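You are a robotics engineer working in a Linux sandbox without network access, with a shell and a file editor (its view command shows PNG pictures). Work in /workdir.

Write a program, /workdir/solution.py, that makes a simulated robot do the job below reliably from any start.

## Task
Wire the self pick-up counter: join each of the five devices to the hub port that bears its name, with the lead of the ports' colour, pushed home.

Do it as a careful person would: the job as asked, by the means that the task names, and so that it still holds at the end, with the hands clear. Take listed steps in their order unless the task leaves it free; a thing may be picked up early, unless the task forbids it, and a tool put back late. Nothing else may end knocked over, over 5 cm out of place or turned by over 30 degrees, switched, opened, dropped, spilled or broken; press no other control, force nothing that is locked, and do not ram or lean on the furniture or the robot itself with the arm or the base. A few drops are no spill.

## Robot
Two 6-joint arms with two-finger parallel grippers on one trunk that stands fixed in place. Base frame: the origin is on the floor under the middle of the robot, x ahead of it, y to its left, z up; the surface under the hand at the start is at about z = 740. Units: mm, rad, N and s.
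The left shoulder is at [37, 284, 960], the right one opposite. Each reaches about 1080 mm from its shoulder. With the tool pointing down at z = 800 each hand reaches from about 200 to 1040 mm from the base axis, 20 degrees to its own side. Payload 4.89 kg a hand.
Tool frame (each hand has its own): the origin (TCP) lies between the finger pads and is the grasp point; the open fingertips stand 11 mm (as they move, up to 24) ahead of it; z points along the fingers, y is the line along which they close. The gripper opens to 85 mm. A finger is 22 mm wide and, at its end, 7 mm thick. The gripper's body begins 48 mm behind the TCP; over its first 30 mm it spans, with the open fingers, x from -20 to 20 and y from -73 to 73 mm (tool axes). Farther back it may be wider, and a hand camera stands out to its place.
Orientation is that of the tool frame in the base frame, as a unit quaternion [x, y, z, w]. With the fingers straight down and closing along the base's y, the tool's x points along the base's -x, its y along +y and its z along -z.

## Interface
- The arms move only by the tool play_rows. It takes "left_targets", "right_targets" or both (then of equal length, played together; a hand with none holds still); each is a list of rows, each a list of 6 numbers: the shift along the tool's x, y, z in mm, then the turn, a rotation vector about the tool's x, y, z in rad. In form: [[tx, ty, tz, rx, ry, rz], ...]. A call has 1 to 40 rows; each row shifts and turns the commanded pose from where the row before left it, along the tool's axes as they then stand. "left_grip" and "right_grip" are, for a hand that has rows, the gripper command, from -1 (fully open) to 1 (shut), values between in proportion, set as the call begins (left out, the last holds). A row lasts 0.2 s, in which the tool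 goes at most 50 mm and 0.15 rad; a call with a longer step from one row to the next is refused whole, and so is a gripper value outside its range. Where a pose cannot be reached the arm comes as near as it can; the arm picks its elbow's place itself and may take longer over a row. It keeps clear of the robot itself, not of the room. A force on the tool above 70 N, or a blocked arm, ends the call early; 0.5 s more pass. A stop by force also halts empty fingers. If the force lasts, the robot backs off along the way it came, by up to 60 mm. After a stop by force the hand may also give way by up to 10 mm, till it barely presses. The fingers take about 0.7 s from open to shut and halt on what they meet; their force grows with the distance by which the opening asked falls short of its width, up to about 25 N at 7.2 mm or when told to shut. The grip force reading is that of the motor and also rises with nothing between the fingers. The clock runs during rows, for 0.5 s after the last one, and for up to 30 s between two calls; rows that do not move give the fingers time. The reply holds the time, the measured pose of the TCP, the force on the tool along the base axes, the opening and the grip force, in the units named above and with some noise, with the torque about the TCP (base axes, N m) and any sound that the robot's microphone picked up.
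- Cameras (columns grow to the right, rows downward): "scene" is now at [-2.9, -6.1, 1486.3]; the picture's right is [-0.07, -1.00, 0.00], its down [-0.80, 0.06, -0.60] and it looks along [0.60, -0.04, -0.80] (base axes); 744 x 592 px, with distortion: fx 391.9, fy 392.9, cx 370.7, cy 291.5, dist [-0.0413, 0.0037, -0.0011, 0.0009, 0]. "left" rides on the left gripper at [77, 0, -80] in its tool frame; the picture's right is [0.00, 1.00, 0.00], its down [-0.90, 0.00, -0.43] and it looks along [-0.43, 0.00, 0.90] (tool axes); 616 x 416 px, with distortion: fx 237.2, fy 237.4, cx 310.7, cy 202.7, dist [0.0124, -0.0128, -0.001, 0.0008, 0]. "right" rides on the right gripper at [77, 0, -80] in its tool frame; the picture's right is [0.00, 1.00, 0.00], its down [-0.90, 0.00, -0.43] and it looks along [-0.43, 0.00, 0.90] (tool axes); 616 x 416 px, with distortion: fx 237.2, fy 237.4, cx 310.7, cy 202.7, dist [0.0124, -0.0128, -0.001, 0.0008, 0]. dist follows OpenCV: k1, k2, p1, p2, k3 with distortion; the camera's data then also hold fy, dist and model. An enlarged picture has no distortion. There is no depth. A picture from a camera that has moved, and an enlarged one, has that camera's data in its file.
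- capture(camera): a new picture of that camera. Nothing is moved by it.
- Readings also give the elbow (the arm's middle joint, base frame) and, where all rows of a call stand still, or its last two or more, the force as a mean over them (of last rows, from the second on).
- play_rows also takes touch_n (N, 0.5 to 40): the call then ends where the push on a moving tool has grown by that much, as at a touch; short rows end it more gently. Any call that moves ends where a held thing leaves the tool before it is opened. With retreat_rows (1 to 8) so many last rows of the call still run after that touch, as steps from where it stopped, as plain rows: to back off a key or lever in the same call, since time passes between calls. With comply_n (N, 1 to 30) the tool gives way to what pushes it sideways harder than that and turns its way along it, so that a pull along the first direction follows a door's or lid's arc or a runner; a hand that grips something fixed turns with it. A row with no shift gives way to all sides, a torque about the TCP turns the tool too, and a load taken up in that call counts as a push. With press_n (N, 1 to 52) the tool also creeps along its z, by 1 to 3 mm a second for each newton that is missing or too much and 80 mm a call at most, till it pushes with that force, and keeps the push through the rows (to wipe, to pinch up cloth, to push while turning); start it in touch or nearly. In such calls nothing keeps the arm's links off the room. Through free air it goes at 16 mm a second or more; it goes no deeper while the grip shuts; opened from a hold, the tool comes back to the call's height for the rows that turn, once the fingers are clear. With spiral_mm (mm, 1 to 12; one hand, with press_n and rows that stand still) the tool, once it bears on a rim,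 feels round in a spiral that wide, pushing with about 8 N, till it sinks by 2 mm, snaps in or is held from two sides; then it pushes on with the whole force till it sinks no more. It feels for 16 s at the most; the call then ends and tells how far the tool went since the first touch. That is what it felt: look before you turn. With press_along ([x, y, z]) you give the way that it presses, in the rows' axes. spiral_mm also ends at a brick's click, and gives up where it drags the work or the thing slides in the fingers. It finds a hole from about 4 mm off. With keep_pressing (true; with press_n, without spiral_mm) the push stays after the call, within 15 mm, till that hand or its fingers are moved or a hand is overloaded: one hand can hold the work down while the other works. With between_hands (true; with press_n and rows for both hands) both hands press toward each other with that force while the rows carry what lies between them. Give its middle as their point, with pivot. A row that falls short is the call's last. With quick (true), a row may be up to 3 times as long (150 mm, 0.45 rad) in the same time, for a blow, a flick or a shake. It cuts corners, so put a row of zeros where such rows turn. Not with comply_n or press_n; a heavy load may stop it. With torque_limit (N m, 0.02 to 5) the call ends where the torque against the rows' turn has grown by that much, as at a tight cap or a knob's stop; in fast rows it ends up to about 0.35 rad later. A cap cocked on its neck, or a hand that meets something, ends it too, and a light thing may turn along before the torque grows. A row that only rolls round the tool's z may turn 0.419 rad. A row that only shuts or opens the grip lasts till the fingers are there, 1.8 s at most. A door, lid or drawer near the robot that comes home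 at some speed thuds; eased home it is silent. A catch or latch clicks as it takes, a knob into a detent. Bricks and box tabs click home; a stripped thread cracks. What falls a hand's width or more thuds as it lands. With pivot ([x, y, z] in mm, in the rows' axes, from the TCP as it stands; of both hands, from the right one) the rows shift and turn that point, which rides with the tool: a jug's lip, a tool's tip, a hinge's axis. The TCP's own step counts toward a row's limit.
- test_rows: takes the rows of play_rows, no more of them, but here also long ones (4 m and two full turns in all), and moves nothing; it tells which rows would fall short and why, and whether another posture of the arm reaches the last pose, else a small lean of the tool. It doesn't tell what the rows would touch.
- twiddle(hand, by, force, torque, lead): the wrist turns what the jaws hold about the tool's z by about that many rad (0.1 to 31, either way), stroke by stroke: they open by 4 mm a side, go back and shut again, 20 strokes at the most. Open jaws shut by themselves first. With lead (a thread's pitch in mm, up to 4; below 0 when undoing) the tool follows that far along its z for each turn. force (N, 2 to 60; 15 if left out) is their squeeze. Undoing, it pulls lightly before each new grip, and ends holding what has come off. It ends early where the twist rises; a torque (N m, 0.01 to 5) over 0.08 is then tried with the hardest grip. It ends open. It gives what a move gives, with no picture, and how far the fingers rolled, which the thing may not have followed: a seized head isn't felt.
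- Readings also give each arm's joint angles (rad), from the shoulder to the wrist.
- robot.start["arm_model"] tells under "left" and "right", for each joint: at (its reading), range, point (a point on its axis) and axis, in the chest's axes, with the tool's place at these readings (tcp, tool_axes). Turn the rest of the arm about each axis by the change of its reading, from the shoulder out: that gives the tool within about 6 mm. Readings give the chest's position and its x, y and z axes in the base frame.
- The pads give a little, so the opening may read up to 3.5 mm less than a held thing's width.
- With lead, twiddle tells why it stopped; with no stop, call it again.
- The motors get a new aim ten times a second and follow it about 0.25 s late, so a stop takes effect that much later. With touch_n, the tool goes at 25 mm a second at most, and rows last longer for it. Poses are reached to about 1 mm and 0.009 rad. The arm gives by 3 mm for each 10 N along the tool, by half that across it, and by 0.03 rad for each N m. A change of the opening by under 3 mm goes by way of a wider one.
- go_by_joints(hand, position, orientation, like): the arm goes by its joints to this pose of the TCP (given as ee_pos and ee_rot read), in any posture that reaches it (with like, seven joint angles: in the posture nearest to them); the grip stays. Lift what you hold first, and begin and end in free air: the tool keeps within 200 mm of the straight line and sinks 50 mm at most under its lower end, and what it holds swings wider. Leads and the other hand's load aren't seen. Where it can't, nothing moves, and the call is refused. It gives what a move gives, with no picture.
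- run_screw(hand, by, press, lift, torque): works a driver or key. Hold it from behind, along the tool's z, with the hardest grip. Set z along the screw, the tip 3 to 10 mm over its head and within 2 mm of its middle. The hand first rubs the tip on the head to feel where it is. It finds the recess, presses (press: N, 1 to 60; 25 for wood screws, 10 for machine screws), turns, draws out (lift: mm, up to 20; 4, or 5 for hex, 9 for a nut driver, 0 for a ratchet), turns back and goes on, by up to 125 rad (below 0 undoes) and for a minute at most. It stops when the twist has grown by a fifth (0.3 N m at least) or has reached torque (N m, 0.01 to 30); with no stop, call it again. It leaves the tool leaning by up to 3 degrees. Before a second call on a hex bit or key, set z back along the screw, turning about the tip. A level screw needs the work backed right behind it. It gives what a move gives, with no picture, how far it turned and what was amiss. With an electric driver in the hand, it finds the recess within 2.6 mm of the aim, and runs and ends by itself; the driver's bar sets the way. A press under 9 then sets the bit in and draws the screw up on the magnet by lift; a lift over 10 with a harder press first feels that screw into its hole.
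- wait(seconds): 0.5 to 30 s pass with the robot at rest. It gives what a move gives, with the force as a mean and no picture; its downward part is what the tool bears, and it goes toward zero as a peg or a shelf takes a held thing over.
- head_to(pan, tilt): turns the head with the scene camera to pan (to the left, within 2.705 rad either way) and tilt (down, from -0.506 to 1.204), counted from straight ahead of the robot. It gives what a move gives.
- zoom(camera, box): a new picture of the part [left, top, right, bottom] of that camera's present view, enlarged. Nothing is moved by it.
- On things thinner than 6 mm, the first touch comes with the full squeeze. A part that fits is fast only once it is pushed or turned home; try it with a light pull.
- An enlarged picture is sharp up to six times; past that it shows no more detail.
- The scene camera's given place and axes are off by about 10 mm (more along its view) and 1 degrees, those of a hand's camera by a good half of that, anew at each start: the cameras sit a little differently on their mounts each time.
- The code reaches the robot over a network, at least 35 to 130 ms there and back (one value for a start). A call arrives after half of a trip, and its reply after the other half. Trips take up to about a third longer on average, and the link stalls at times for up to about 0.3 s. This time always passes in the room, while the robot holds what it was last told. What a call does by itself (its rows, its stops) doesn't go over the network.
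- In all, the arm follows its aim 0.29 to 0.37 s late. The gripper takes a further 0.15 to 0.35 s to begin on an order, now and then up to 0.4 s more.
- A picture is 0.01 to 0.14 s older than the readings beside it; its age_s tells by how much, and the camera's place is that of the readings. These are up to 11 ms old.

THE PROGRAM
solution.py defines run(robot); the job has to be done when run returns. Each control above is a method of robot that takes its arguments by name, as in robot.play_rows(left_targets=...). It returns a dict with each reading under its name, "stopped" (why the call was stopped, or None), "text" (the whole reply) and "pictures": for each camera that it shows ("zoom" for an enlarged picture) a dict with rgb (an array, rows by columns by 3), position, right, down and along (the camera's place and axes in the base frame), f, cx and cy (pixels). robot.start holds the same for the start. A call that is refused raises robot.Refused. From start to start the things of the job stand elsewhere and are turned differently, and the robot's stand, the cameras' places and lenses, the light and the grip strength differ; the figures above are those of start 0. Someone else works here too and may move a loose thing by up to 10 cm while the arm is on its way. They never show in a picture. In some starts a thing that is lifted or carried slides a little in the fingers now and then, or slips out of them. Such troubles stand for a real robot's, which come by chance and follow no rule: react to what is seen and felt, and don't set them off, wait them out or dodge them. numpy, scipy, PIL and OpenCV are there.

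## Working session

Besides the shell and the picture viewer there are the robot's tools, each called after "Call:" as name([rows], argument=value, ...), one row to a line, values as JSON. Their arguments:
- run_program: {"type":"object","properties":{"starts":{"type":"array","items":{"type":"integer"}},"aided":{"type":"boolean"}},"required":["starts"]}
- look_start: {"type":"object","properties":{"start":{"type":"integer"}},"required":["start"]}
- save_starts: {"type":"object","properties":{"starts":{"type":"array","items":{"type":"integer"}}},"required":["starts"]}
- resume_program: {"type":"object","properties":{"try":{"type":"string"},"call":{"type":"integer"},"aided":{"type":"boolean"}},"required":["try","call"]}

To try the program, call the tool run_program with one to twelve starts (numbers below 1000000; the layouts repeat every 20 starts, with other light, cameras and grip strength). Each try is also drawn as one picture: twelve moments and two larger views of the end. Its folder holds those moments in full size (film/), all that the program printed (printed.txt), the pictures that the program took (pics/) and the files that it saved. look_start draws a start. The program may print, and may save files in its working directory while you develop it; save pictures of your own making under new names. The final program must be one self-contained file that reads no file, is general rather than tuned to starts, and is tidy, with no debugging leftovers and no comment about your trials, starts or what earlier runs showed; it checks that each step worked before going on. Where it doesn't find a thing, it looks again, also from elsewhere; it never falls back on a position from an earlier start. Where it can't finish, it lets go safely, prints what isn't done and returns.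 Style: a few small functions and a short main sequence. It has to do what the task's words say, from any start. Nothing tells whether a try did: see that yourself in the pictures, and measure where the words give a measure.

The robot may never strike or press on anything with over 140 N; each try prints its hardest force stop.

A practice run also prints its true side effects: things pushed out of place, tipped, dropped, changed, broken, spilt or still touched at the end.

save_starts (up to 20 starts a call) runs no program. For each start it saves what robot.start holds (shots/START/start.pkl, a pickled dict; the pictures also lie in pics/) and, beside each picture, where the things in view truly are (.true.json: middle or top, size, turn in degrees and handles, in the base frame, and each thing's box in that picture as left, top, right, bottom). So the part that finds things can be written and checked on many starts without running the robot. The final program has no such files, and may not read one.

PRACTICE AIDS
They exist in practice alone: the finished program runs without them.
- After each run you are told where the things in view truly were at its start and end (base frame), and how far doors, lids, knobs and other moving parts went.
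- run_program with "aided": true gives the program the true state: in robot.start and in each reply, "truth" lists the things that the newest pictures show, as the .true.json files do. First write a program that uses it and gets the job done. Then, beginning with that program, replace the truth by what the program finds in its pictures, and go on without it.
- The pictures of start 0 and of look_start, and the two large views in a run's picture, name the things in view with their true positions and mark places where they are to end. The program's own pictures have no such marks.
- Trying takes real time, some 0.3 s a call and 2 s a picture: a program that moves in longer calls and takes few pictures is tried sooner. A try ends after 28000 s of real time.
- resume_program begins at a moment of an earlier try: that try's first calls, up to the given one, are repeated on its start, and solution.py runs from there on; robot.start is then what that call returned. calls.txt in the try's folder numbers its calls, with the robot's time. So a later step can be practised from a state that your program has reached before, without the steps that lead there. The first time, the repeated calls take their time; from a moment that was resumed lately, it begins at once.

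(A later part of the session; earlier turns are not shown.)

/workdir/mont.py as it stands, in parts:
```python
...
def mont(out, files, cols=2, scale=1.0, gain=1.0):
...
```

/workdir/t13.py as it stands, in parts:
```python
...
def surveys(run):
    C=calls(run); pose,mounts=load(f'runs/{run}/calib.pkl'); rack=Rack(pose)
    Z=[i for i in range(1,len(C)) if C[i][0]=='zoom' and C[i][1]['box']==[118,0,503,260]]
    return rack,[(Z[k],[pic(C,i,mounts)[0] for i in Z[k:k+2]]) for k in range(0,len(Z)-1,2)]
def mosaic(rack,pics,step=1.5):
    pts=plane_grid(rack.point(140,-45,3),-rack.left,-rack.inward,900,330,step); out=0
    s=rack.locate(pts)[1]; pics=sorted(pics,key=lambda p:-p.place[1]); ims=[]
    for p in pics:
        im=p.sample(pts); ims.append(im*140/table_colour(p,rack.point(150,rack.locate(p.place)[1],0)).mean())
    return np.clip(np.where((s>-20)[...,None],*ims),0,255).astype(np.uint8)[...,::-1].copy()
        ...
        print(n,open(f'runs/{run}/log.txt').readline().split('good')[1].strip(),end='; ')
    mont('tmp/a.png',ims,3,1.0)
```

```bash
cd /workdir; python lg.py 017 | cut -c1-400
```

```text
== 017_start0 good 17 34 [0.21 0.5 1.16] 
[31] green [58. -391.] t0 ('right', 9, '') | fit [57.5 -390.5] z6.3 ypr [-80. -1. -1.] d0.03/0.013 | err [-0.4 -0.1 1.2] yaw 0 tilt 90 [740.0, 751.0]
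[45]w 
[66] white [216. 174.] t0 ('left', 4, '') | fit [216.7 174.8] z3.3 ypr [98. -1. 61.] d0.20/0.064 | err [-1.3 0.5 -1.8] yaw 0 tilt 90 [740.0, 750.0] | down 0 0 [-2.7 0.1 -0.5] [1. 0. 1.] | STOP stopped in row 4 (left hand): the held thing left the tool | grip 2.9 0.0

[84] white [214. 174.] t1 ('left', 4, '') | fit [214.2 173.8] z4.2 ypr [96. -1. 61.] d0.21/0.066 | err [-1.4 0. -0.9] yaw 0 tilt 90 [740.0, 750.0] | down 16 0 [-0.2 -0.4 -0.5] [0. 1. 0.] | ploughed [-0.8 -1.8 0.6] | STOP stopped in row 4 (left hand): the held thing left the tool | grip 0.1 0.1

[103] white [210. 174.] t2 ('left', 4, '') | fit [210.1 173.9] z4.6 ypr [96. 4. 61.] d0.22/0.072 | err [-1.3 -0.1 -0.5] yaw 0 tilt 90 [740.0, 750.0] | down 4 0 [-2. 1.6 -1.1] [-1. 0. 0.] | ploughed [0.3 0.3 -0.8] | grip 14.9 14.9 | push [-6.1 0.6 0.7]

[126] white [27. 17.] t0 ('right', 4, '') | fit [25.5 16.7] z8.3 ypr [7. -4. -2.] d0.46/0.063 | err [-0.5 -0.8 0.1] yaw 0 tilt 91 [742.0, 753.0] | down 0 0 [-0.7 0.4 0.7] [-0. 0. 0.] | grip 14.2 14.2 | push [-6.6 0.7 -1.3] | spiral [0.6 0.3 3.3] SNAP
[149]g [170]gP [192]p 
[213] purple [58. 178.] t0 ('left', 5, '') | fit [58.2 177.4] z5.5 ypr [87. -1. 5.] d0.04/0.003 | err [-0.3 0.1 0.4] yaw 0 tilt 90 [740.0, 750.0] | down 0 0 [-1.1 -1.3 0.9] [-0. -0. 0.] | STOP stopped in row 1 (left hand): the held thing left the tool | grip 0.0 0.0

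[231] purple [49. 176.] t1 ('left', 5, '') | fit [48.9 177.] z5.1 ypr [81. -1. 5.] d0.03/0.003 | err [0.4 -0.1 -0.] yaw 0 tilt 90 [740.0, 750.0] | down 0 0 [-1.7 1.2 -0.4] [-0. 0. -0.] | grip 17.5 17.5 | STOP stopped in row 9 (left hand): the held thing left the tool
[247]pR [260]pP [282]rD 
[304] red [135. 106.] t0 ('left', 2, '') | fit [133.9 106.] z5.6 ypr [-77. -0. -0.] d0.07/0.008 | err [0.2 0.2 -0.5] yaw 6 tilt 90 [740.0, 752.0]
[318]rP [340]yD [362]yP 
== 017_start12 good 16 35 [0.23 0.45 0.62] [31]p [52]pP 
[74] white [221. -224.] t0 ('right', 8, '') | fit [219.2 -223.4] z5.2 ypr [-78. 9. 44.] d0.06/0.038 | err [-0.6 -0.2 -2.2] yaw 0 tilt 89 [740.0, 754.0] | down -16 0 [-0.4 -0.6 0.6] [1. -0. 1.] | ploughed [0.4 0.3 -0.] | grip 14.0 14.0 | push [-5.9 -0. -0.6] | spiral [3.9 0.7 -1.] SNAP

[98] white [212. 188.] t0 ('left', 4, '') | fit [212.6 187.9] z4.3 ypr [102. -1. 55.] d0.08/0.016 | err [-0.1 -0.1 -1.2] yaw 0 tilt 90 [740.0, 750.0] | down 0 0 [0.4 -0.2 -0.4] [-0. -0. 1.] | grip 14.8 14.8 | push [-3.7 -0.1 0.1] | spiral [3.6 -2. 4.1] SNAP

[121] green [211. -434.] t0 ('right', 9, '') | SHORT n: row 15 (row 15: the arm would meet the robot's body; short by 13.0 mm and 0.07 rad) | fit [211. -432.5] z5.4 ypr [-111. -0. -2.] d0.01/0.007 | err [-3.5 1.6 -0.] yaw -149 tilt 90 [740.0, 751.0] | down 0 0 [0. -0.1 -0.1] [-1. -1. 0.] | grip 11.2 11.2 | push [-0.2 0.2 0.] SNAP
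[142]gP [164]yD 
[186] yellow [207. 111.] t0 ('left', 3, '') | fit [207.7 112.1] z7.2 ypr [-49. -1. 89.] d0.12/0.004 | err [-0.2 0.1 -0.2] yaw -17 tilt 90 [740.0, 755.0] | down 0 0 [-0. -1. -0.1] [-0. -0. 0.] | grip 12.8 12.8
[208]y [229]rD [250]r 
== 017_start13 good 19 38 [0.25 0.51 1.12] [29]pR [42]gP [64]gP [86]w [107]w 
[128] purple [119. -386.] t0 ('right', 7, '') | fit [117.5 -384.7] z5.2 ypr [-100. -1. 36.] d0.04/0.005 | err [0. 0.6 0.2] yaw 0 tilt 90 [740.0, 750.0] | down 0 0 [0.4 -1.7 -0.3] [0. 0. 0.] | STOP stopped in row 1 (right hand): the held thing left the tool | grip 0.1 0.1
[146]p 
[167] purple [109. 63.] t0 ('left', 5, '') | fit [110.4 59.4] z8.0 ypr [95. -0. -89.] d0.59/0.002 | err [-0. 0.5 -0.1] yaw 1 tilt 90 [740.0, 757.0] | down 0 0 [0.4 0.2 -0.4] [0. 0. -0.] | grip 10.2 10.2

[189] purple [110. 105.] t1 ('left', 5, '') | fit [111.9 106.1] z12.2 ypr [28. 9. 89.] d0.57/0.001 | err [0.1 -0.5 1.2] yaw -90 tilt 81 [739.0, 763.0] | down 6 0 [0.5 0.1 -0.6] [-0. -0. 0.] | ploughed [1.2 1. -1.1] | grip 10.1 10.1

[212] purple [120. 95.] t2 ('left', 5, '') | fit [124.3 96.3] z12.6 ypr [2. 7. 86.] d0.56/0.002 | err [0.8 -0.2 0.6] yaw -114 tilt 84 [741.0, 763.0] | down -44 0 W16 [0.5 -0.6 -0.1] [1. -0. 0.] | ploughed [0.1 -1.2 0.4] | grip 10.0 10.0

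[235] purple [111. 120.] t3 ('left', 5, '') | fit [115.3 121.4] z11.3 ypr [21. 12. 88.] d0.56/0.001 | err [0.7 -0.3 0.2] yaw -89 tilt 78 [738.0, 764.0] | down -8 0 W11 [0.6 -0.2 -0.7] [-1. 0. 0.] | ploughed [-0.1 0.1 -0.5] | grip 9.8 9.8

[258] purple [120. 109.] t4 ('left', 5, '') | fit [122.8 105.7] z12.1 ypr [3. 4. 85.] d0.55/0.002 | err [0.4 -0.8 0.] yaw -119 tilt 85 [741.0, 763.0] | down -28 0 W16 [0.1 1.1 0.] [1. -0. 0.] | ploughed [0. 0.2 -0.5] | grip 10.2 10.2

[283] hang 7 left | took 16.9 | play_rows ['heard: pop'] | push [0.5 0.3 0.3] SNAP
[302]p [323]rD 
[344] red [126. 98.] t0 ('left', 2, '') | fit [126.9 100.1] z8.1 ypr [-67. 5. 83.] d0.06/0.005 | err [-0.1 0. 0.] yaw 27 tilt 85 [739.0, 757.0] | down -16 1.0 [0.3 1.2 -0.9] [0. -1. 0.] | ploughed [-0.2 0.9 0.3] | grip 12.2 12.2 | pressed [-2.7 -0.2 -9.4] [-31.7 2.6 -13.2] [] | push [-3.3 0.1 -8.] | spiral [-5.6 -0.8 -7.9] []
[373]rP [395]yD [417]yP 
== 017_start3 good 18 36 [0.25 0.42 0.7] 
[31] purple [108. -318.] t0 ('right', 7, '') | fit [107.1 -318.5] z4.5 ypr [-91. -0. 9.] d0.01/0.003 | err [-0. 0.3 -0.6] yaw 0 tilt 90 [740.0, 750.0]

[45] green [176. -399.] t0 ('right', 9, '') | fit [175.3 -398.2] z6.9 ypr [-87. 0. 2.] d0.04/0.012 | err [0.3 0.2 1.8] yaw 1 tilt 90 [740.0, 751.0] | down 0 0 [-1.3 -1.1 0.3] [0. 1. 0.] | grip 11.3 11.3 | push [-13.1 0.3 0.4] | spiral [0.2 0.2 2.5] SNAP
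[68]g [89]pP [111]p [132]w [153]w 
[174] yellow [180. 235.] t0 ('left', 1, 'D') | fit [179.9 234.9] z6.1 ypr [98. -1. 2.] d0.02/0.007 | err [0.3 0.3 0.] yaw 0 tilt 90 [740.0, 753.0] | down 0 0 [0.8 0.4 -0.6] [0. 0. -0.] | grip 15.0 15.0 | play_rows ['heard: pop'] | push [0.4 0.5 0.2] SNAP | seated 5 0.0 | seated 5 0.0

[196] yellow [128. 69.] t0 ('right', 3, '') | fit [129.5 70.5] z7.8 ypr [-21. 0. 88.] d0.10/0.004 | err [-0.2 0.4 0.7] yaw -18 tilt 90 [740.0, 755.0] | down 4 2.0 [0.2 0. 0.4] [0. -0. 1.] | ploughed [0.5 0.8 0.3] | grip 12.8 12.8
[219]y [238]pR [249]pR 
[262] purple [86. 53.] t2 ('right', 5, '') | fit [86. 53.6] z6.1 ypr [5. 2. -4.] d0.08/0.001 | err [-0.6 -0.4 1.1] yaw 0 tilt 88 [740.0, 751.0] | down 0 2.1 W16 [-2.3 0. -0.6] [-1. 0. 0.] | grip 17.4 17.4 | push [-2.1 0.6 0.1] | spiral [2.3 -1.3 3.4] SNAP | seated 5 0.5
[283]rR 
[294] red [45. 206.] t1 None | rake [-0.4 -0.4 -1.1] [1.3 1.1 4.5] | play_rows ['heard: pop'] | raked [-28.5 -2. -2.2] | seated 1 0.0 | seated 5 0.64

[307] yellow [58. 207.] t0 ('left', 1, '') | fit [61.3 206.8] z9.2 ypr [28. 6. 11.] d0.00/0.008 | err [-0.4 -0.3 0.2] yaw 0 tilt 83 [738.0, 760.0] | seated 5 0.72

[321] yellow [60. 206.] t1 ('left', 1, '') | fit [61. 206.8] z9.4 ypr [28. 6. 11.] d0.01/0.009 | err [-0.1 -0.5 0.3] yaw 0 tilt 83 [738.0, 760.0] | down 0 0 [-0.3 -2.5 0.3] [1. 0. 0.] | grip 15.3 14.9 | push [0.9 0.2 1.3] SNAP | seated 5 0.79

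[342] red [94. 213.] t0 ('left', 0, 'D') | fit [94.2 214.4] z5.4 ypr [79. -1. 1.] d0.01/0.010 | err [0.5 -0.5 -0.7] yaw 0 tilt 90 [740.0, 752.0] | down 0 0 [0.3 0.9 -1.1] [-1. 1. 0.] | grip 12.1 12.1 | push [0.2 0.1 -0.5] SNAP | seated 5 0.83
[364]r 
== 017_start4 good 18 37 [0.26 0.53 0.79] [31]p [52]pP 
[76] green [206. -339.] t0 ('left', 9, '') | SHORT n: row 23 (row 23: the arm would meet the other arm; short by 12.0 mm and 0.017 rad) | SHORT n: row 1 (row 1: the arm would meet the other arm; short by 37.0 mm and 0.052 rad) | fit [206.2 -338.8] z6.6 ypr [-97. 0. 9.] d0.05/0.013 | err [-0.4 0.5 1.7] yaw 0 tilt 90 [740.0, 751.0] | SHORT n: row 1 (row 1: the arm would meet the other arm; short by 
[90]w 
[111] white [222. 163.] t0 ('left', 4, '') | fit [222.5 163.5] z3.7 ypr [98. 1. 55.] d0.13/0.021 | err [-0.1 1.3 -1.3] yaw 0 tilt 90 [740.0, 750.0] | down 0 0 [0.1 0.5 0.1] [-1. -0. -1.] | STOP stopped in row 4 (left hand): the held thing left the tool | grip 0.1 0.1

[129] white [218. 164.] t1 ('left', 4, '') | fit [217.4 162.7] z4.9 ypr [97. 1. 57.] d0.16/0.027 | err [-0.2 0.2 0.] yaw 0 tilt 90 [740.0, 750.0] | down 16 0 [-0.2 0.2 0.5] [-0. -0. -1.] | ploughed [0.3 0.2 -0.1] | STOP stopped in row 4 (left hand): the held thing left the tool | grip 0.0 0.0

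[148] white [210. 163.] t2 ('left', 4, '') | fit [210.7 163.1] z4.8 ypr [93. 1. 56.] d0.15/0.037 | err [0.3 0.5 -0.1] yaw 0 tilt 90 [740.0, 750.0] | down 2 0 [0.2 -0.2 -0.5] [-1. -0. 0.] | ploughed [-0.4 -0.1 0.5] | STOP stopped in row 4 (left hand): the held thing left the tool | grip 0.0 0.0

[167] white [204. 164.] t3 ('left', 4, '') | fit [204.5 162.8] z5.6 ypr [90. 0. 57.] d0.09/0.040 | err [-0.1 0.5 0.7] yaw 0 tilt 90 [740.0, 750.0] | down -10 0 [0.3 -0. 0.2] [0. -0. 0.] | ploughed [0.1 0.3 0.2] | STOP stopped in row 1 (left hand): the held thing left the tool | grip 0.0 0.0

[186] white [197. 163.] t4 ('left', 4, '') | fit [196.6 162.] z5.4 ypr [87. 1. 57.] d0.16/0.041 | err [-0.9 0.6 0.5] yaw 0 tilt 90 [740.0, 750.0] | down 26 0 [0. 0.5 -0.4] [-0. 0. -0.] | ploughed [0. 0.6 0.5] | STOP stopped in row 1 (left hand): the held thing left the tool | grip 0.0 0.0

[205] hang 8 right | took 14.1 | play_rows ['heard: pop'] | push [0.2 0.2 0.2] SNAP

[224] white [111. 156.] t0 ('left', 4, '') | fit [111.4 156.] z6.8 ypr [80. -2. 5.] d0.25/0.044 | err [-1.9 0.4 1.9] yaw 0 tilt 90 [740.0, 750.0] | down -16 1.6 [0.7 -0.3 0.2] [0. -1. 0.] | ploughed [-0.1 0.3 0.3] | grip 14.0 14.0 | push [-8. -0.5 -0.5] | spiral [-0.1 0.2 3.8] SNAP

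[250] green [206. -334.] t0 ('left', 9, '') | SHORT n: row 23 (row 23: the arm would meet the other arm; short by 10.0 mm and 0.017 rad) | SHORT n: row 1 (row 1: the arm would meet the other arm; short by 37.0 mm and 0.052 rad) | fit [205.6 -334.1] z5.8 ypr [-96. 1. 9.] d0.06/0.010 | err [-0. 0.2 0.9] yaw 2 tilt 90 [740.0, 751.0] | SHORT n: row 1 (row 1: the arm would meet the other arm; short by 

[266] green [206. -334.] t1 ('left', 9, '') | SHORT n: row 23 (row 23: the arm would meet the other arm; short by 8.0 mm and 0.017 rad) | SHORT n: row 1 (row 1: the arm would meet the other arm; short by 37.0 mm and 0.052 rad) | fit [205.2 -334.2] z5.6 ypr [-96. 1. 9.] d0.08/0.018 | err [-0.1 0.6 0.7] yaw 2 tilt 90 [740.0, 751.0] | SHORT n: row 1 (row 1: the arm would meet the other arm; short by 

[282] green [206. -334.] t2 ('left', 9, '') | SHORT n: row 23 (row 23: the arm would meet the other arm; short by 8.0 mm and 0.017 rad) | SHORT n: row 1 (row 1: the arm would meet the other arm; short by 37.0 mm and 0.052 rad) | fit [205.9 -333.3] z6.9 ypr [-96. 1. 10.] d0.06/0.014 | err [-0.8 -0.1 2.] yaw 2 tilt 90 [740.0, 751.0] | SHORT n: row 1 (row 1: the arm would meet the other arm; short by

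[298] green [206. -334.] t3 ('left', 9, '') | SHORT n: row 23 (row 23: the arm would meet the other arm; short by 7.0 mm and 0.017 rad) | SHORT n: row 1 (row 1: the arm would meet the other arm; short by 37.0 mm and 0.052 rad) | fit [205. -334.8] z4.6 ypr [-97. -2. 8.] d0.06/0.033 | err [0.5 0.9 -0.3] yaw 1 tilt 90 [740.0, 751.0] | SHORT n: row 1 (row 1: the arm would meet the other arm; short by 
[312]gP [336]gR [348]gP [370]rPD [393]r [414]yD 
[436] yellow [140. 122.] t0 ('left', 3, '') | fit [139.5 123.2] z8.2 ypr [-79. -0. 89.] d0.08/0.004 | err [0.2 1.3 1.3] yaw -18 tilt 90 [740.0, 755.0] | down 0 0 W18 [0.6 0.4 -0.5] [0. 0. -0.] | grip 13.4 13.4

[458] yellow [110. 129.] t1 ('left', 3, '') | fit [110.4 130.8] z10.5 ypr [-13. 1. 52.] d0.01/0.006 | err [-0. 0.6 0.6] yaw 0 tilt 89 [740.0, 760.0] | down 22 0 [0.1 -0.1 0.6] [1. -1. -0.] | ploughed [-0.3 -0.1 -0.4] | grip 13.1 13.1

[481] yellow [110. 111.] t2 ('left', 3, '') | fit [110.8 112.1] z9.9 ypr [-6. 6. 82.] d0.09/0.004 | err [-0.6 0.4 -0.1] yaw 29 tilt 85 [739.0, 760.0] | down 0 0 [0.4 -0.4 0.4] [0. -0. -0.] | grip 13.2 13.2

[503] yellow [84. 128.] t3 ('left', 3, '') | fit [85.6 129.8] z12.4 ypr [12. 7. 55.] d0.01/0.009 | err [-0.1 0.1 1.5] yaw 8 tilt 84 [739.0, 764.0] | down -10 0 [-0.2 0.1 -0.2] [0. 0. 1.] | ploughed [-0.2 0. 1.2] | grip 13.2 13.2

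[526] yellow [84. 111.] t4 ('left', 3, '') | fit [86.9 113.7] z11.6 ypr [-17. 9. 57.] d0.02/0.005 | err [0.4 0.2 0.6] yaw 12 tilt 82 [738.0, 765.0] | down -32 0 [0.3 1. 0.6] [-0. -1. 0.] | ploughed [0.8 1. -0.3] | grip 13.0 13.0

[549] hang 1 left | took 14.8 | play_rows ['heard: pop'] | push [0.3 -0.2 0.2] SNAP

[568] yellow [177. -195.] t0 ('right', 3, '') | fit [176.2 -196.3] z8.4 ypr [-76. 8. 92.] d0.14/0.005 | err [-0.8 -1.5 -0.5] yaw 89 tilt 82 [738.0, 760.0] | down 0 0.9 W20 [0.3 0.5 -0.2] [-0. 0. -0.] | grip 13.3 13.3

[590] yellow [121. -153.] t1 ('right', 3, '') | fit [123.7 -152.5] z12.0 ypr [-37. 12. 53.] d0.01/0.007 | err [0.5 -0.3 0.1] yaw 14 tilt 78 [737.0, 767.0] | down 0 0 [-0.7 -0.2 -0.9] [-0. 1. 0.] | grip 13.5 13.5

[612] yellow [114. -176.] t2 ('right', 3, '') | fit [118.1 -178.4] z19.5 ypr [-45. 16. 65.] d0.03/0.010 | err [0.7 -0.4 1.6] yaw 36 tilt 73 [742.0, 775.0] | down 2 0 [-0.3 0.3 0.4] [0. -0. 0.] | ploughed [0.3 -0.7 -0.6] | grip 13.3 13.3

[635] yellow [121. -153.] t3 ('right', 3, '') | fit [123.2 -153.6] z12.2 ypr [-25. 12. 66.] d0.06/0.007 | err [0.1 -0.7 0.3] yaw 28 tilt 77 [737.0, 767.0] | down -10 0 [0. 0.2 0.2] [-0. 0. 0.] | ploughed [0. -0.3 0.2] | grip 12.9 12.9

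[658] yellow [111. -174.] t4 ('right', 3, '') | fit [118.2 -173.8] z22.8 ypr [-30. 10. 88.] d0.01/0.006 | err [-0.9 -1.8 0.9] yaw 81 tilt 80 [750.0, 774.0] | down -32 0 W19 [0. 0.2 -0.] [0. 0. -0.] | ploughed [-0.3 0.7 0.2] | grip 12.9 12.9

[681] hang 1 left | took 15.1 | play_rows ['heard: pop'] | push [0.4 -0.2 0.3] SNAP

[700] yellow [111. -108.] t0 ('right', 3, '') | fit [113.5 -102.3] z12.0 ypr [-7. 11. 73.] d0.04/0.010 | err [-0.3 -0.2 1.1] yaw 35 tilt 78 [737.0, 765.0] | down -36 0 [0.3 -0.2 -0.1] [0. 1. 0.] | ploughed [0.1 0.6 0.3] | grip 13.5 13.5 | play_rows ['heard: pop'] | seated 6 0.0 | seated 6 0.0

[723] yellow [138. -153.] t1 ('right', 3, '') | fit [140.2 -152.9] z13.0 ypr [-35. 13. 66.] d0.03/0.004 | err [-0.3 -0.3 1.1] yaw 25 tilt 77 [737.0, 767.0] | down -22 0 [0.1 -0.6 0.9] [-0. 0. 0.] | ploughed [0.1 0.2 0.6] | grip 13.1 13.1

[746] yellow [117. -177.] t2 ('right', 3, '') | fit [120.9 -179.] z15.6 ypr [-34. 9. 2.] d0.03/0.010 | err [-2.1 -0.9 -0.3] yaw 155 tilt 82 [743.0, 769.0] | down -2 0 W20 [-1. -0.1 0.3] [-0. 0. 1.] | ploughed [0. 0. 0.5] | grip 13.4 13.4

[769] yellow [120. -146.] t3 ('right', 3, '') | fit [123.9 -145.9] z13.3 ypr [-20. 14. 67.] d0.01/0.007 | err [0. 0. 0.4] yaw 33 tilt 75 [737.0, 768.0] | down -10 0 [-0.6 -0.1 -0.5] [-0. 0. -0.] | ploughed [0.2 0.2 -0.3] | grip 13.0 13.0

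[792] yellow [111. -152.] t4 ('right', 3, '') | fit [114.5 -150.5] z13.7 ypr [-27. 17. 57.] d0.02/0.007 | err [-0.2 -0.7 0.8] yaw 22 tilt 73 [737.0, 770.0] | down -26 0 [-0.2 0. -0.5] [-0. -1. 1.] | ploughed [0.2 0.3 -0.3] | grip 12.7 12.7

[815] hang 1 left | took 15.1 | play_rows ['heard: pop'] | push [0.2 0. 0.2] SNAP

[834] green [58. -6.] t0 ('right', 6, '') | fit [60.3 -7.1] z8.1 ypr [-1. 6. 14.] d0.02/0.012 | err [-0.2 0.2 -0.8] yaw -5 tilt 86 [739.0, 758.0] | down -44 0.3 [0.8 0.5 -0.1] [1. -0. 1.] | ploughed [0.3 0.8 0.1] | grip 11.7 11.7 | play_rows ['heard: pop'] | push [2.5 -0.1 0.6] SNAP | seated 4 0.0 | seated 4 0.0

[860] hang 8 right | took 13.9 | play_rows ['heard: pop'] | push [0.7 0. 0.3] SNAP

[879] white [138. -107.] t0 ('right', 4, '') | fit [139.9 -108.9] z10.1 ypr [-42. 7. 87.] d0.57/0.037 | err [4. -0.1 2.2] yaw 168 tilt 88 [740.0, 757.0] | down 0 0 W44 [-0.5 0.5 -0.3] [-0. 2. 0.] | grip 9.9 9.9

[901] white [131. -64.] t1 ('right', 4, '') | fit: nothing seen

[911] white [121. -47.] t2 ('right', 4, '') | fit: nothing seen

[921] white [126. -66.] t3 ('right', 4, '') | fit: nothing seen

[931] white [128. -64.] t4 ('right', 4, '') | fit: nothing seen

[941] hang 8 right | took 14.0 | play_rows ['heard: pop'] | push [0.1 0. 0.3] SNAP

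[960] yellow [68. 32.] t0 ('left', 3, '') | fit [71.8 34.7] z15.3 ypr [85. 24. 91.] d0.12/0.009 | err [-1.2 -0.9 0.4] yaw 89 tilt 66 [738.0, 772.0] | down 10 0 [0.5 0.4 -0.6] [1. -0. 1.] | ploughed [0.1 -0.5 -0.1] | grip 13.4 13.4

[985] white [239. 47.] t0 ('left', 4, '') | fit [238.8 47.2] z7.5 ypr [-154. -0. 89.] d0.42/0.028 | err [2.3 2.7 0.6] yaw 90 tilt 89 [740.0, 755.0] | down 2 0.8 [-0.1 0.1 0.6] [0. 0. 0.] | ploughed [0.3 0. -0.3] | grip 10.0 10.0

[1008] yellow [117. 17.] t1 ('left', 3, '') | fit [119.6 20.5] z17.5 ypr [43. 28. 90.] d0.05/0.008 | err [-1.4 -0.7 0.6] yaw 89 tilt 62 [738.0, 776.0] | down 16 0 [-0.6 -0.2 -0.2] [0. 0. 0.] | ploughed [-0.7 0.4 0.] | grip 13.0 13.0
[1031]w 
[1050] yellow [42. -28.] t0 None

[1054] yellow [44. -34.] t1 None

[1058] yellow [44. -28.] t2 None

[1062] yellow [42. -30.] t3 None

[1066] yellow [44. -34.] t4 None

[1070] yellow [44. -28.] t5 None

SURVEY [0, 1, 2, 4, 5, 6, 7, 8, 9] y(42,-29,70 d0.35)

== 017_start5 good 16 34 [0.23 0.42 0.72] 
[31] purple [94. -358.] t0 ('right', 7, '') | fit [93.6 -358.9] z5.0 ypr [-90. -0. 36.] d0.01/0.004 | err [-0.4 -0. 0.3] yaw 0 tilt 90 [740.0, 750.0] | down 0 0 [0.3 -0.7 -1.3] [0. 0. 0.] | STOP stopped in row 1 (right hand): the held thing left the tool | grip 0.1 0.1
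[49]w 
[70] white [124. 184.] t0 ('left', 4, '') | fit [124.5 183.9] z5.9 ypr [84. 1. 58.] d0.18/0.033 | err [-0.2 -0.1 1.2] yaw 1 tilt 90 [740.0, 750.0] | down 0 0 [0.8 0.6 -0.4] [-0. -1. -1.] | STOP stopped in row 1 (left hand): the held thing left the tool | grip 0.0 0.0

[88] white [115. 182.] t1 ('left', 4, '') | fit [115.8 182.4] z3.7 ypr [82. 5. 53.] d0.14/0.041 | err [-0.8 0.2 -0.9] yaw 0 tilt 90 [740.0, 750.0] | down 16 0 [1.3 -0.6 0.5] [-0. 0. 0.] | ploughed [0.3 -0.9 0.3] | STOP stopped in row 1 (left hand): the held thing left the tool | grip 0.0 0.0

[107] white [110. 179.] t2 ('left', 4, '') | fit [107.6 181.2] z3.4 ypr [77. 7. 54.] d0.13/0.043 | err [-0.9 0.1 -1.3] yaw 0 tilt 90 [740.0, 750.0] | down 2 0 [0. 0.9 -1.] [-0. -0. 0.] | ploughed [0.8 0.3 1.2] | STOP stopped in row 1 (left hand): the held thing left the tool | grip 0.0 0.0

[126] white [97. 176.] t3 ('left', 4, '') | fit [97.1 177.6] z5.2 ypr [74. 1. 59.] d0.16/0.033 | err [-0.5 -0.3 0.5] yaw 0 tilt 90 [740.0, 750.0] | down -10 0 [0.2 0.4 -0.4] [0. 0. 0.] | ploughed [0.2 0.1 0.4] | grip 0.0 0.0

[145] white [87. 175.] t4 ('left', 4, '') | fit [87.3 174.] z4.7 ypr [70. 2. 60.] d0.08/0.033 | err [-0.1 0.3 -0.] yaw 0 tilt 90 [740.0, 750.0] | down -28 0 [1. -0.7 -0.3] [0. 0. 0.] | ploughed [0.8 0.5 -0.3] | STOP stopped in row 4 (left hand): the held thing left the tool | grip 0.2 0.2

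[164] hang 8 right | took 13.7 | play_rows ['heard: pop'] | push [0.7 0.5 -0.3] SNAP
[183]w 
[204] purple [88. -360.] t0 ('right', 7, '') | fit [87.9 -359.3] z5.5 ypr [-90. -1. 35.] d0.02/0.005 | err [-0. -0.2 0.8] yaw 0 tilt 90 [740.0, 750.0] | down 0 0 [0.5 0.1 0.3] [-0. -1. -0.] | STOP stopped in row 4 (right hand): the held thing left the tool | grip 0.0 0.0
[222]g [243]g [264]p [285]pP [307]rD [329]r 
[350] yellow [155. 300.] t0 ('left', 1, 'D') | fit [153.4 298.6] z7.3 ypr [87. -0. -3.] d0.07/0.008 | err [0. -0.4 1.6] yaw 0 tilt 90 [740.0, 753.0] | down -38 2.5 W48 [0.3 0.2 -0.8] [-0. -0. 0.] | ploughed [0.6 -0.3 -1.] | grip 15.1 15.1 | play_rows ['heard: pop'] | push [1. 0.1 1.] SNAP | play_rows ['heard: thud'] | seated 2 0.0 | seated 2 0.0
[371]rR 
[386] red [209. 252.] t0 ('right', 2, '') | fit [175.8 231.8] z1.8 ypr [160. -54. 55.] d0.46/0.369
[396]r [417]y 
== 017_start7 good 17 37 [0.18 0.44 0.74] 
[31] green [145. -421.] t0 ('right', 9, '') | SHORT n: row 12 (row 12: the arm would meet the robot's body; short by 3.0 mm and 0.017 rad) | fit [145.1 -420.6] z8.4 ypr [-89. 0. 2.] d0.01/0.016 | err [-0.4 -0.2 3.4] yaw 1 tilt 90 [740.0, 751.0] | down 0 0 [-0.5 -0.5 -0.] [1. -0. 0.] | grip 10.7 10.7 | push [-12.6 0.3 2.] | spiral [2.1 -0.1 2.6] SNAP
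[54]gP [76]pP [98]pP [120]w [143]wR [157]wR 
[169] white [141. 167.] t0 ('left', 4, '') | fit [139.4 167.4] z5.7 ypr [78. 2. 61.] d0.11/0.039 | err [-0.7 0.6 0.8] yaw 0 tilt 90 [740.0, 750.0] | SHORT n: row 1 (row 1: the arm would meet the robot's body; short by 18.0 mm and 0.0 rad)

[183] white [141. 167.] t1 ('left', 4, '') | fit [139.4 167.4] z6.0 ypr [78. 1. 62.] d0.14/0.044 | err [-0.7 0.7 1.1] yaw 0 tilt 90 [740.0, 750.0] | SHORT n: row 1 (row 1: the arm would meet the robot's body; short by 17.0 mm and 0.0 rad)

[197] white [141. 167.] t2 ('left', 4, '') | fit [139.3 167.4] z5.3 ypr [78. 2. 60.] d0.13/0.044 | err [-0.6 0.5 0.4] yaw 0 tilt 90 [740.0, 750.0] | SHORT n: row 3 (row 3: the arm would meet the robot's body; short by 6.0 mm and 0.017 rad) | SHORT n: row 1 (row 1: the arm would meet the robot's body; short by 18.0 mm and 0.0 rad)

[211] hang 8 right | took 13.8 | play_rows ['heard: pop'] | push [0.6 -0.4 1.2] SNAP

[230] white [108. 176.] t0 ('left', 4, '') | fit [106.2 176.8] z5.1 ypr [83. 4. 52.] d0.15/0.040 | err [-0.2 0.4 0.2] yaw 0 tilt 90 [740.0, 750.0] | SHORT n: row 2 (row 2: the arm would meet the robot's body; short by 12.0 mm and 0.0 rad)
[244]wP 
[266] yellow [135. 278.] t0 ('left', 1, 'D') | SHORT n: row 12 (row 12: the arm would meet the robot's body; short by 18.0 mm and 0.105 rad) | fit [134.6 277.] z6.0 ypr [90. 1. 2.] d0.00/0.007 | err [-0.5 0.5 0.] yaw -1 tilt 90 [740.0, 753.0] | down 0 0 [0.4 0.1 0.8] [-0. 1. 1.] | grip 15.0 15.0 | push [0.7 0. -0.7] SNAP

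[288] yellow [205. 110.] t0 ('left', 3, '') | fit [204.4 109.6] z7.9 ypr [-49. -0. 88.] d0.11/0.005 | err [0.1 -0.2 0.9] yaw -18 tilt 90 [740.0, 755.0] | down 0 0 [0.5 -0.6 0.4] [0. 0. 0.] | grip 13.3 13.3
[310]y [331]rD [353]rP 
== 017_start8 good 17 38 [0.28 0.59 1.78] 
[31] purple [46. -249.] t0 ('right', 7, '') | fit [45.9 -247.4] z4.5 ypr [-90. 0. 10.] d0.02/0.005 | err [-0.2 0.1 -0.7] yaw 0 tilt 90 [740.0, 750.0] | down 0 0 [0. 0.2 0.5] [-1. 1. 0.] | grip 17.5 17.5 | push [-6.7 0.5 -0.4] | spiral [-5.8 0.9 1.1] []
[58]pP [80]p [101]g [122]g [143]w 
[164] white [246. 165.] t0 ('left', 4, '') | fit [245. 164.3] z5.4 ypr [100. 1. 58.] d0.09/0.025 | err [-0.4 0.5 0.1] yaw 0 tilt 90 [740.0, 750.0] | down 0 0 [-0.8 -1.2 1.] [-0. 0. 0.] | grip 0.0 0.0

[182] white [237. 164.] t1 ('left', 4, '') | fit [236.2 164.3] z5.9 ypr [97. 1. 59.] d0.19/0.028 | err [-0.6 -0.2 0.6] yaw 1 tilt 90 [740.0, 750.0] | down 16 0 [1.4 -0.3 -0.1] [-0. -0. 1.] | ploughed [0.7 -0.2 0.2] | grip 0.2 0.2

[201] white [222. 164.] t2 ('left', 4, '') | fit [221.4 164.7] z5.1 ypr [92. 1. 60.] d0.15/0.028 | err [-0.1 0.1 -0.2] yaw 0 tilt 90 [740.0, 750.0] | down 2 0 [-0.1 1. -0.3] [1. -1. 1.] | ploughed [-0.2 0.4 0.5] | STOP stopped in row 1 (left hand): the held thing left the tool | grip 0.1 0.1

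[220] white [195. 162.] t3 ('left', 4, '') | fit [194.5 161.3] z7.1 ypr [80. -0. 58.] d0.06/0.027 | err [-0.6 0.5 1.8] yaw 0 tilt 90 [740.0, 750.0] | down -8 0 [0.9 -0.2 -0.4] [-0. 0. 0.] | ploughed [-0.6 0.4 -0.5] | grip 14.7 14.7 | push [-4.5 -0.2 1.9] | spiral [-3.4 -0.7 3.7] []

[248] white [104. 2.] t0 ('right', 4, '') | fit [102.4 1.7] z10.7 ypr [1. -0. 6.] d0.02/0.045 | err [-0.3 -0.2 1.4] yaw 0 tilt 90 [744.0, 754.0] | down -18 0 [0.3 -1.2 -0.5] [0. -0. 0.] | ploughed [-0.7 0.8 -0.4] | grip 13.9 13.9 | push [-6.7 -0.2 -1.6] | spiral [0.9 0.5 2.5] SNAP

[272] yellow [176. 210.] t0 ('left', 1, 'D') | fit [173.6 209.9] z6.9 ypr [89. -0. -3.] d0.01/0.009 | err [-0.4 0.3 0.6] yaw 0 tilt 90 [740.0, 753.0] | down 0 0 [0. -0.1 0.7] [-0. 0. -0.] | grip 15.3 14.9 | play_rows ['heard: pop, thud, thud'] | push [0.6 0.3 1.6] SNAP | seated 7 0.0

[298] hang 1 left | took 15.1 | play_rows ['heard: pop'] | push [0.3 0. 0.8] SNAP

[317] yellow [174. -123.] t0 ('right', 3, '') | fit [174.5 -122.5] z7.8 ypr [-22. 1. 92.] d0.11/0.008 | err [-0.1 0.1 0.6] yaw 0 tilt 90 [740.0, 755.0] | down 2 2.0 [-0.6 -1.2 -1.1] [1. -1. -0.] | ploughed [0.1 0.1 0.3] | grip 12.9 12.9

[340] yellow [120. -102.] t1 ('right', 3, '') | fit [122. -101.5] z10.7 ypr [-25. 4. 69.] d0.04/0.006 | err [-0.5 -0.3 0.5] yaw 2 tilt 88 [740.0, 761.0] | down 12 0 [0.7 0.2 -0.] [-1. 0. 0.] | ploughed [1.5 0.2 -0.6] | grip 13.2 13.2

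[363] yellow [117. -130.] t2 ('right', 3, '') | fit [119. -130.2] z9.7 ypr [-18. 8. 91.] d0.06/0.007 | err [-1.7 -1.1 0.4] yaw 72 tilt 82 [738.0, 760.0] | down 2 0 [0.7 -0.6 0.4] [-0. 0. 1.] | ploughed [0.2 -0.2 -0.1] | grip 12.7 12.7

[386] yellow [120. -112.] t3 ('right', 3, '') | fit [122.7 -111.9] z8.8 ypr [-26. 6. 80.] d0.06/0.004 | err [-0.2 -1.1 -1.5] yaw 25 tilt 84 [739.0, 761.0] | down -4 0.7 [0. 0.4 0.7] [-0. 0. 0.] | ploughed [-0.1 0.8 -0.3] | grip 13.1 13.1

[409] yellow [117. -138.] t4 ('right', 3, '') | fit [118.5 -137.8] z9.9 ypr [-21. 7. 89.] d0.06/0.005 | err [-0.6 -1.5 0.7] yaw 57 tilt 83 [738.0, 761.0] | down -34 0 [-0.3 0.2 0.3] [-1. 0. 0.] | ploughed [-1.2 -0.3 0.9] | grip 13.6 13.6

[432] hang 1 left | took 15.2 | play_rows ['heard: pop'] | push [0.3 0. 0.7] SNAP

[451] yellow [116. -153.] t0 ('right', 3, '') | fit [117.5 -152.3] z10.4 ypr [-22. 9. 91.] d0.10/0.007 | err [-1.2 -1.2 0.1] yaw 72 tilt 81 [738.0, 761.0] | down 0 0 [0.2 -0.3 -0.3] [-0. -0. 0.] | grip 13.0 13.0

[473] yellow [125. -130.] t1 ('right', 3, '') | fit [127.1 -130.6] z11.4 ypr [-13. 10. 90.] d0.11/0.008 | err [-1.6 -1.4 1.2] yaw 72 tilt 79 [738.0, 763.0] | down -26 0 W18 [-0.2 -1.5 -0.3] [-0. 1. -0.] | ploughed [-0.6 -0.2 -1.2] | grip 13.2 13.2

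[496] yellow [114. -154.] t2 ('right', 3, '') | fit [115.8 -155.] z10.7 ypr [-9. 11. 92.] d0.11/0.008 | err [-1.7 -1.6 0.5] yaw 90 tilt 80 [738.0, 762.0] | down -44 0 [-0.6 0.9 -1.5] [-0. -0. 0.] | ploughed [-0.3 0.3 -0.7] | grip 12.7 12.7

[519] yellow [123. -135.] t3 ('right', 3, '') | fit [125.1 -135.8] z11.5 ypr [-12. 12. 86.] d0.08/0.005 | err [-1.4 -1.5 0.2] yaw 64 tilt 78 [738.0, 764.0] | down -20 0 [-1.1 0.6 -0.3] [0. -0. -0.] | ploughed [1. -0.1 -0.3] | grip 13.1 13.1

[542] yellow [116. -162.] t4 ('right', 3, '') | fit [119. -160.9] z10.7 ypr [-12. 11. 92.] d0.10/0.007 | err [-1.9 -1.7 0.4] yaw 88 tilt 79 [738.0, 762.0] | down -28 0 [-1.2 0.4 -1.3] [-1. 0. -1.] | ploughed [-0. 1. -0.6] | grip 13.3 13.3

[565] hang 1 left | took 15.3 | play_rows ['heard: pop'] | push [0.4 -0.1 0.2] SNAP
[582]pR 
[595] purple [55. -241.] t1 ('right', 7, '') | fit [54.9 -238.5] z5.2 ypr [-58. -1. 7.] d0.00/0.004 | err [-0.1 -0.1 -0.] yaw 0 tilt 90 [740.0, 750.0] | down -24 0.3 W16 [0.9 0.9 -0.3] [0. 0. -1.] | ploughed [-0.1 1.3 -0.2] | grip 17.5 17.5 | push [-5.9 0.2 0.9] | spiral [2.3 1.9 3.8] SNAP

[619] yellow [201. -129.] t0 ('right', 3, '') | fit [200.2 -129.] z10.1 ypr [-130. 4. 26.] d0.00/0.008 | err [-0.6 0.8 -1.2] yaw -4 tilt 87 [739.0, 762.0] | down -14 0 W17 [-0.7 0.3 -1.2] [-0. -0. -0.] | ploughed [-0.4 -0.8 -1.] | grip 13.2 13.2

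[642] yellow [120. -100.] t0 ('right', 3, '') | fit [121.2 -100.1] z11.3 ypr [-34. 8. 46.] d0.01/0.008 | err [-0.1 0.3 0.1] yaw -3 tilt 80 [738.0, 764.0] | down -44 0 [0.5 -0.4 1.2] [-1. 0. 1.] | ploughed [0.8 0.3 0.5] | grip 6.0 6.0
[661]yP [682]rR 
[695] red [132. 268.] t0 ('left', 0, 'D') | fit [131.5 267.9] z6.4 ypr [101. -2. -0.] d0.03/0.007 | err [0.1 0.2 0.1] yaw -89 tilt 92 [740.0, 753.0] | down 0 0 [0.8 0.3 -0.3] [-0. -0. 0.] | grip 12.0 12.0 | play_rows ['heard: pop'] | push [-0.6 0. -1.2] SNAP | seated 6 0.85 | seated 7 0.0
[717]r 
[736] purple [15. -108.] t0 None
[740]pR 
[751] purple [15. -108.] t2 None

[755] purple [15. -108.] t3 None
[759]pR 
[772] hang 5 right | took 17.2 | play_rows ['heard: pop'] | push [0.6 0.5 -0.] SNAP

[791] purple [87. -318.] t0 ('right', 7, '') | fit [86.9 -315.9] z7.4 ypr [-40. 1. 4.] d0.00/0.004 | err [-0.6 0.2 1.2] yaw 0 tilt 88 [740.0, 751.0] | down -28 0.8 W16 [0.2 -0.5 -0.3] [0. -0. 0.] | ploughed [0.1 -1.6 -0.1] | grip 17.2 17.2 | push [-7.9 0. -1.] | spiral [2.3 0.1 3.4] SNAP
```

```bash
cd /workdir && cat > mo.py <<'E'
from t13 import *
# mo.py cols step run k k ... : mosaics of the surveys at/after those calls (-1 last, a all)
ims=[]
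for a in sys.argv[3:]:
    if 'start' in a: run=a; rack,S=surveys(run); continue
    sel=S if a=='a' else [S[-1]] if a=='-1' else [s for s in S if int(a.split(':')[0])<=s[0]+2<=int(a.split(':')[1])] if ':' in a else [next(s for s in S if s[0]+2>=int(a))]
    for i,p in sel:
        im=mosaic(rack,p,float(sys.argv[2])); cv2.putText(im,f'{run} {i+2}',(4,im.shape[0]-6),0,.5,(0,255,255),1); ims.append(im)
mont('tmp/a.png',ims,int(sys.argv[1]),1.0)
E
python mo.py 2 1.25 017_start0 -1 017_start3 -1 017_start4 -1 017_start5 -1 017_start7 -1 017_start8 -1 017_start12 -1 017_start13 -1
```

```text
(no output)
```

View /workdir/tmp/a.png

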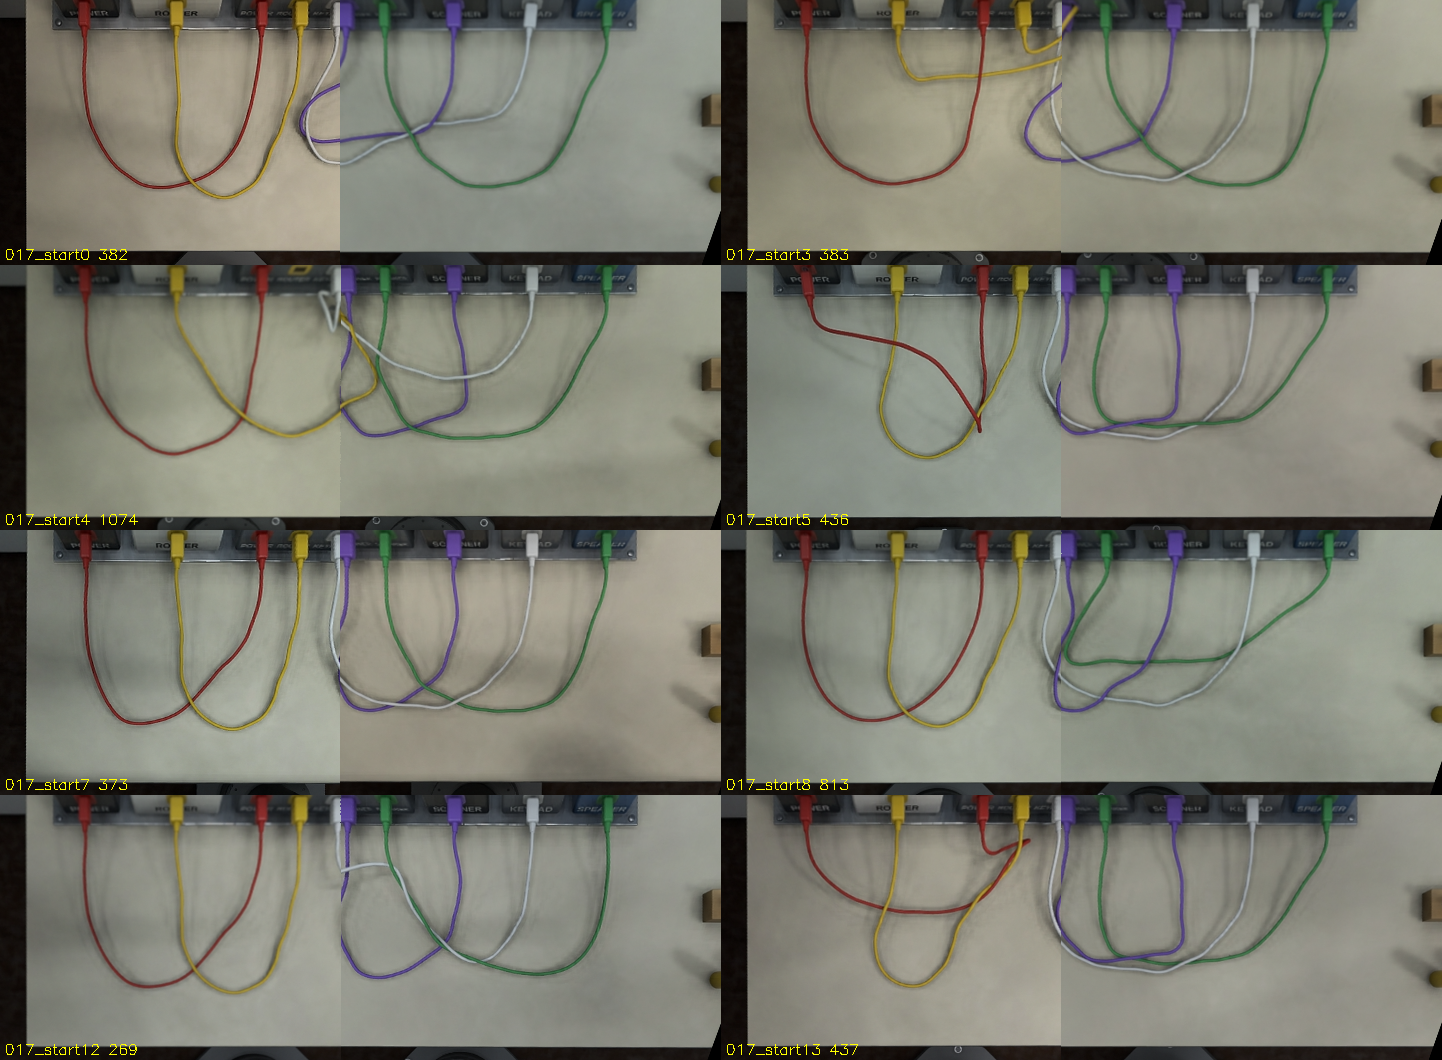

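```bash
cd /workdir && python mo.py 3 1.8 017_start3 25:385 017_start8 268:470
```

```text
(no output)
```

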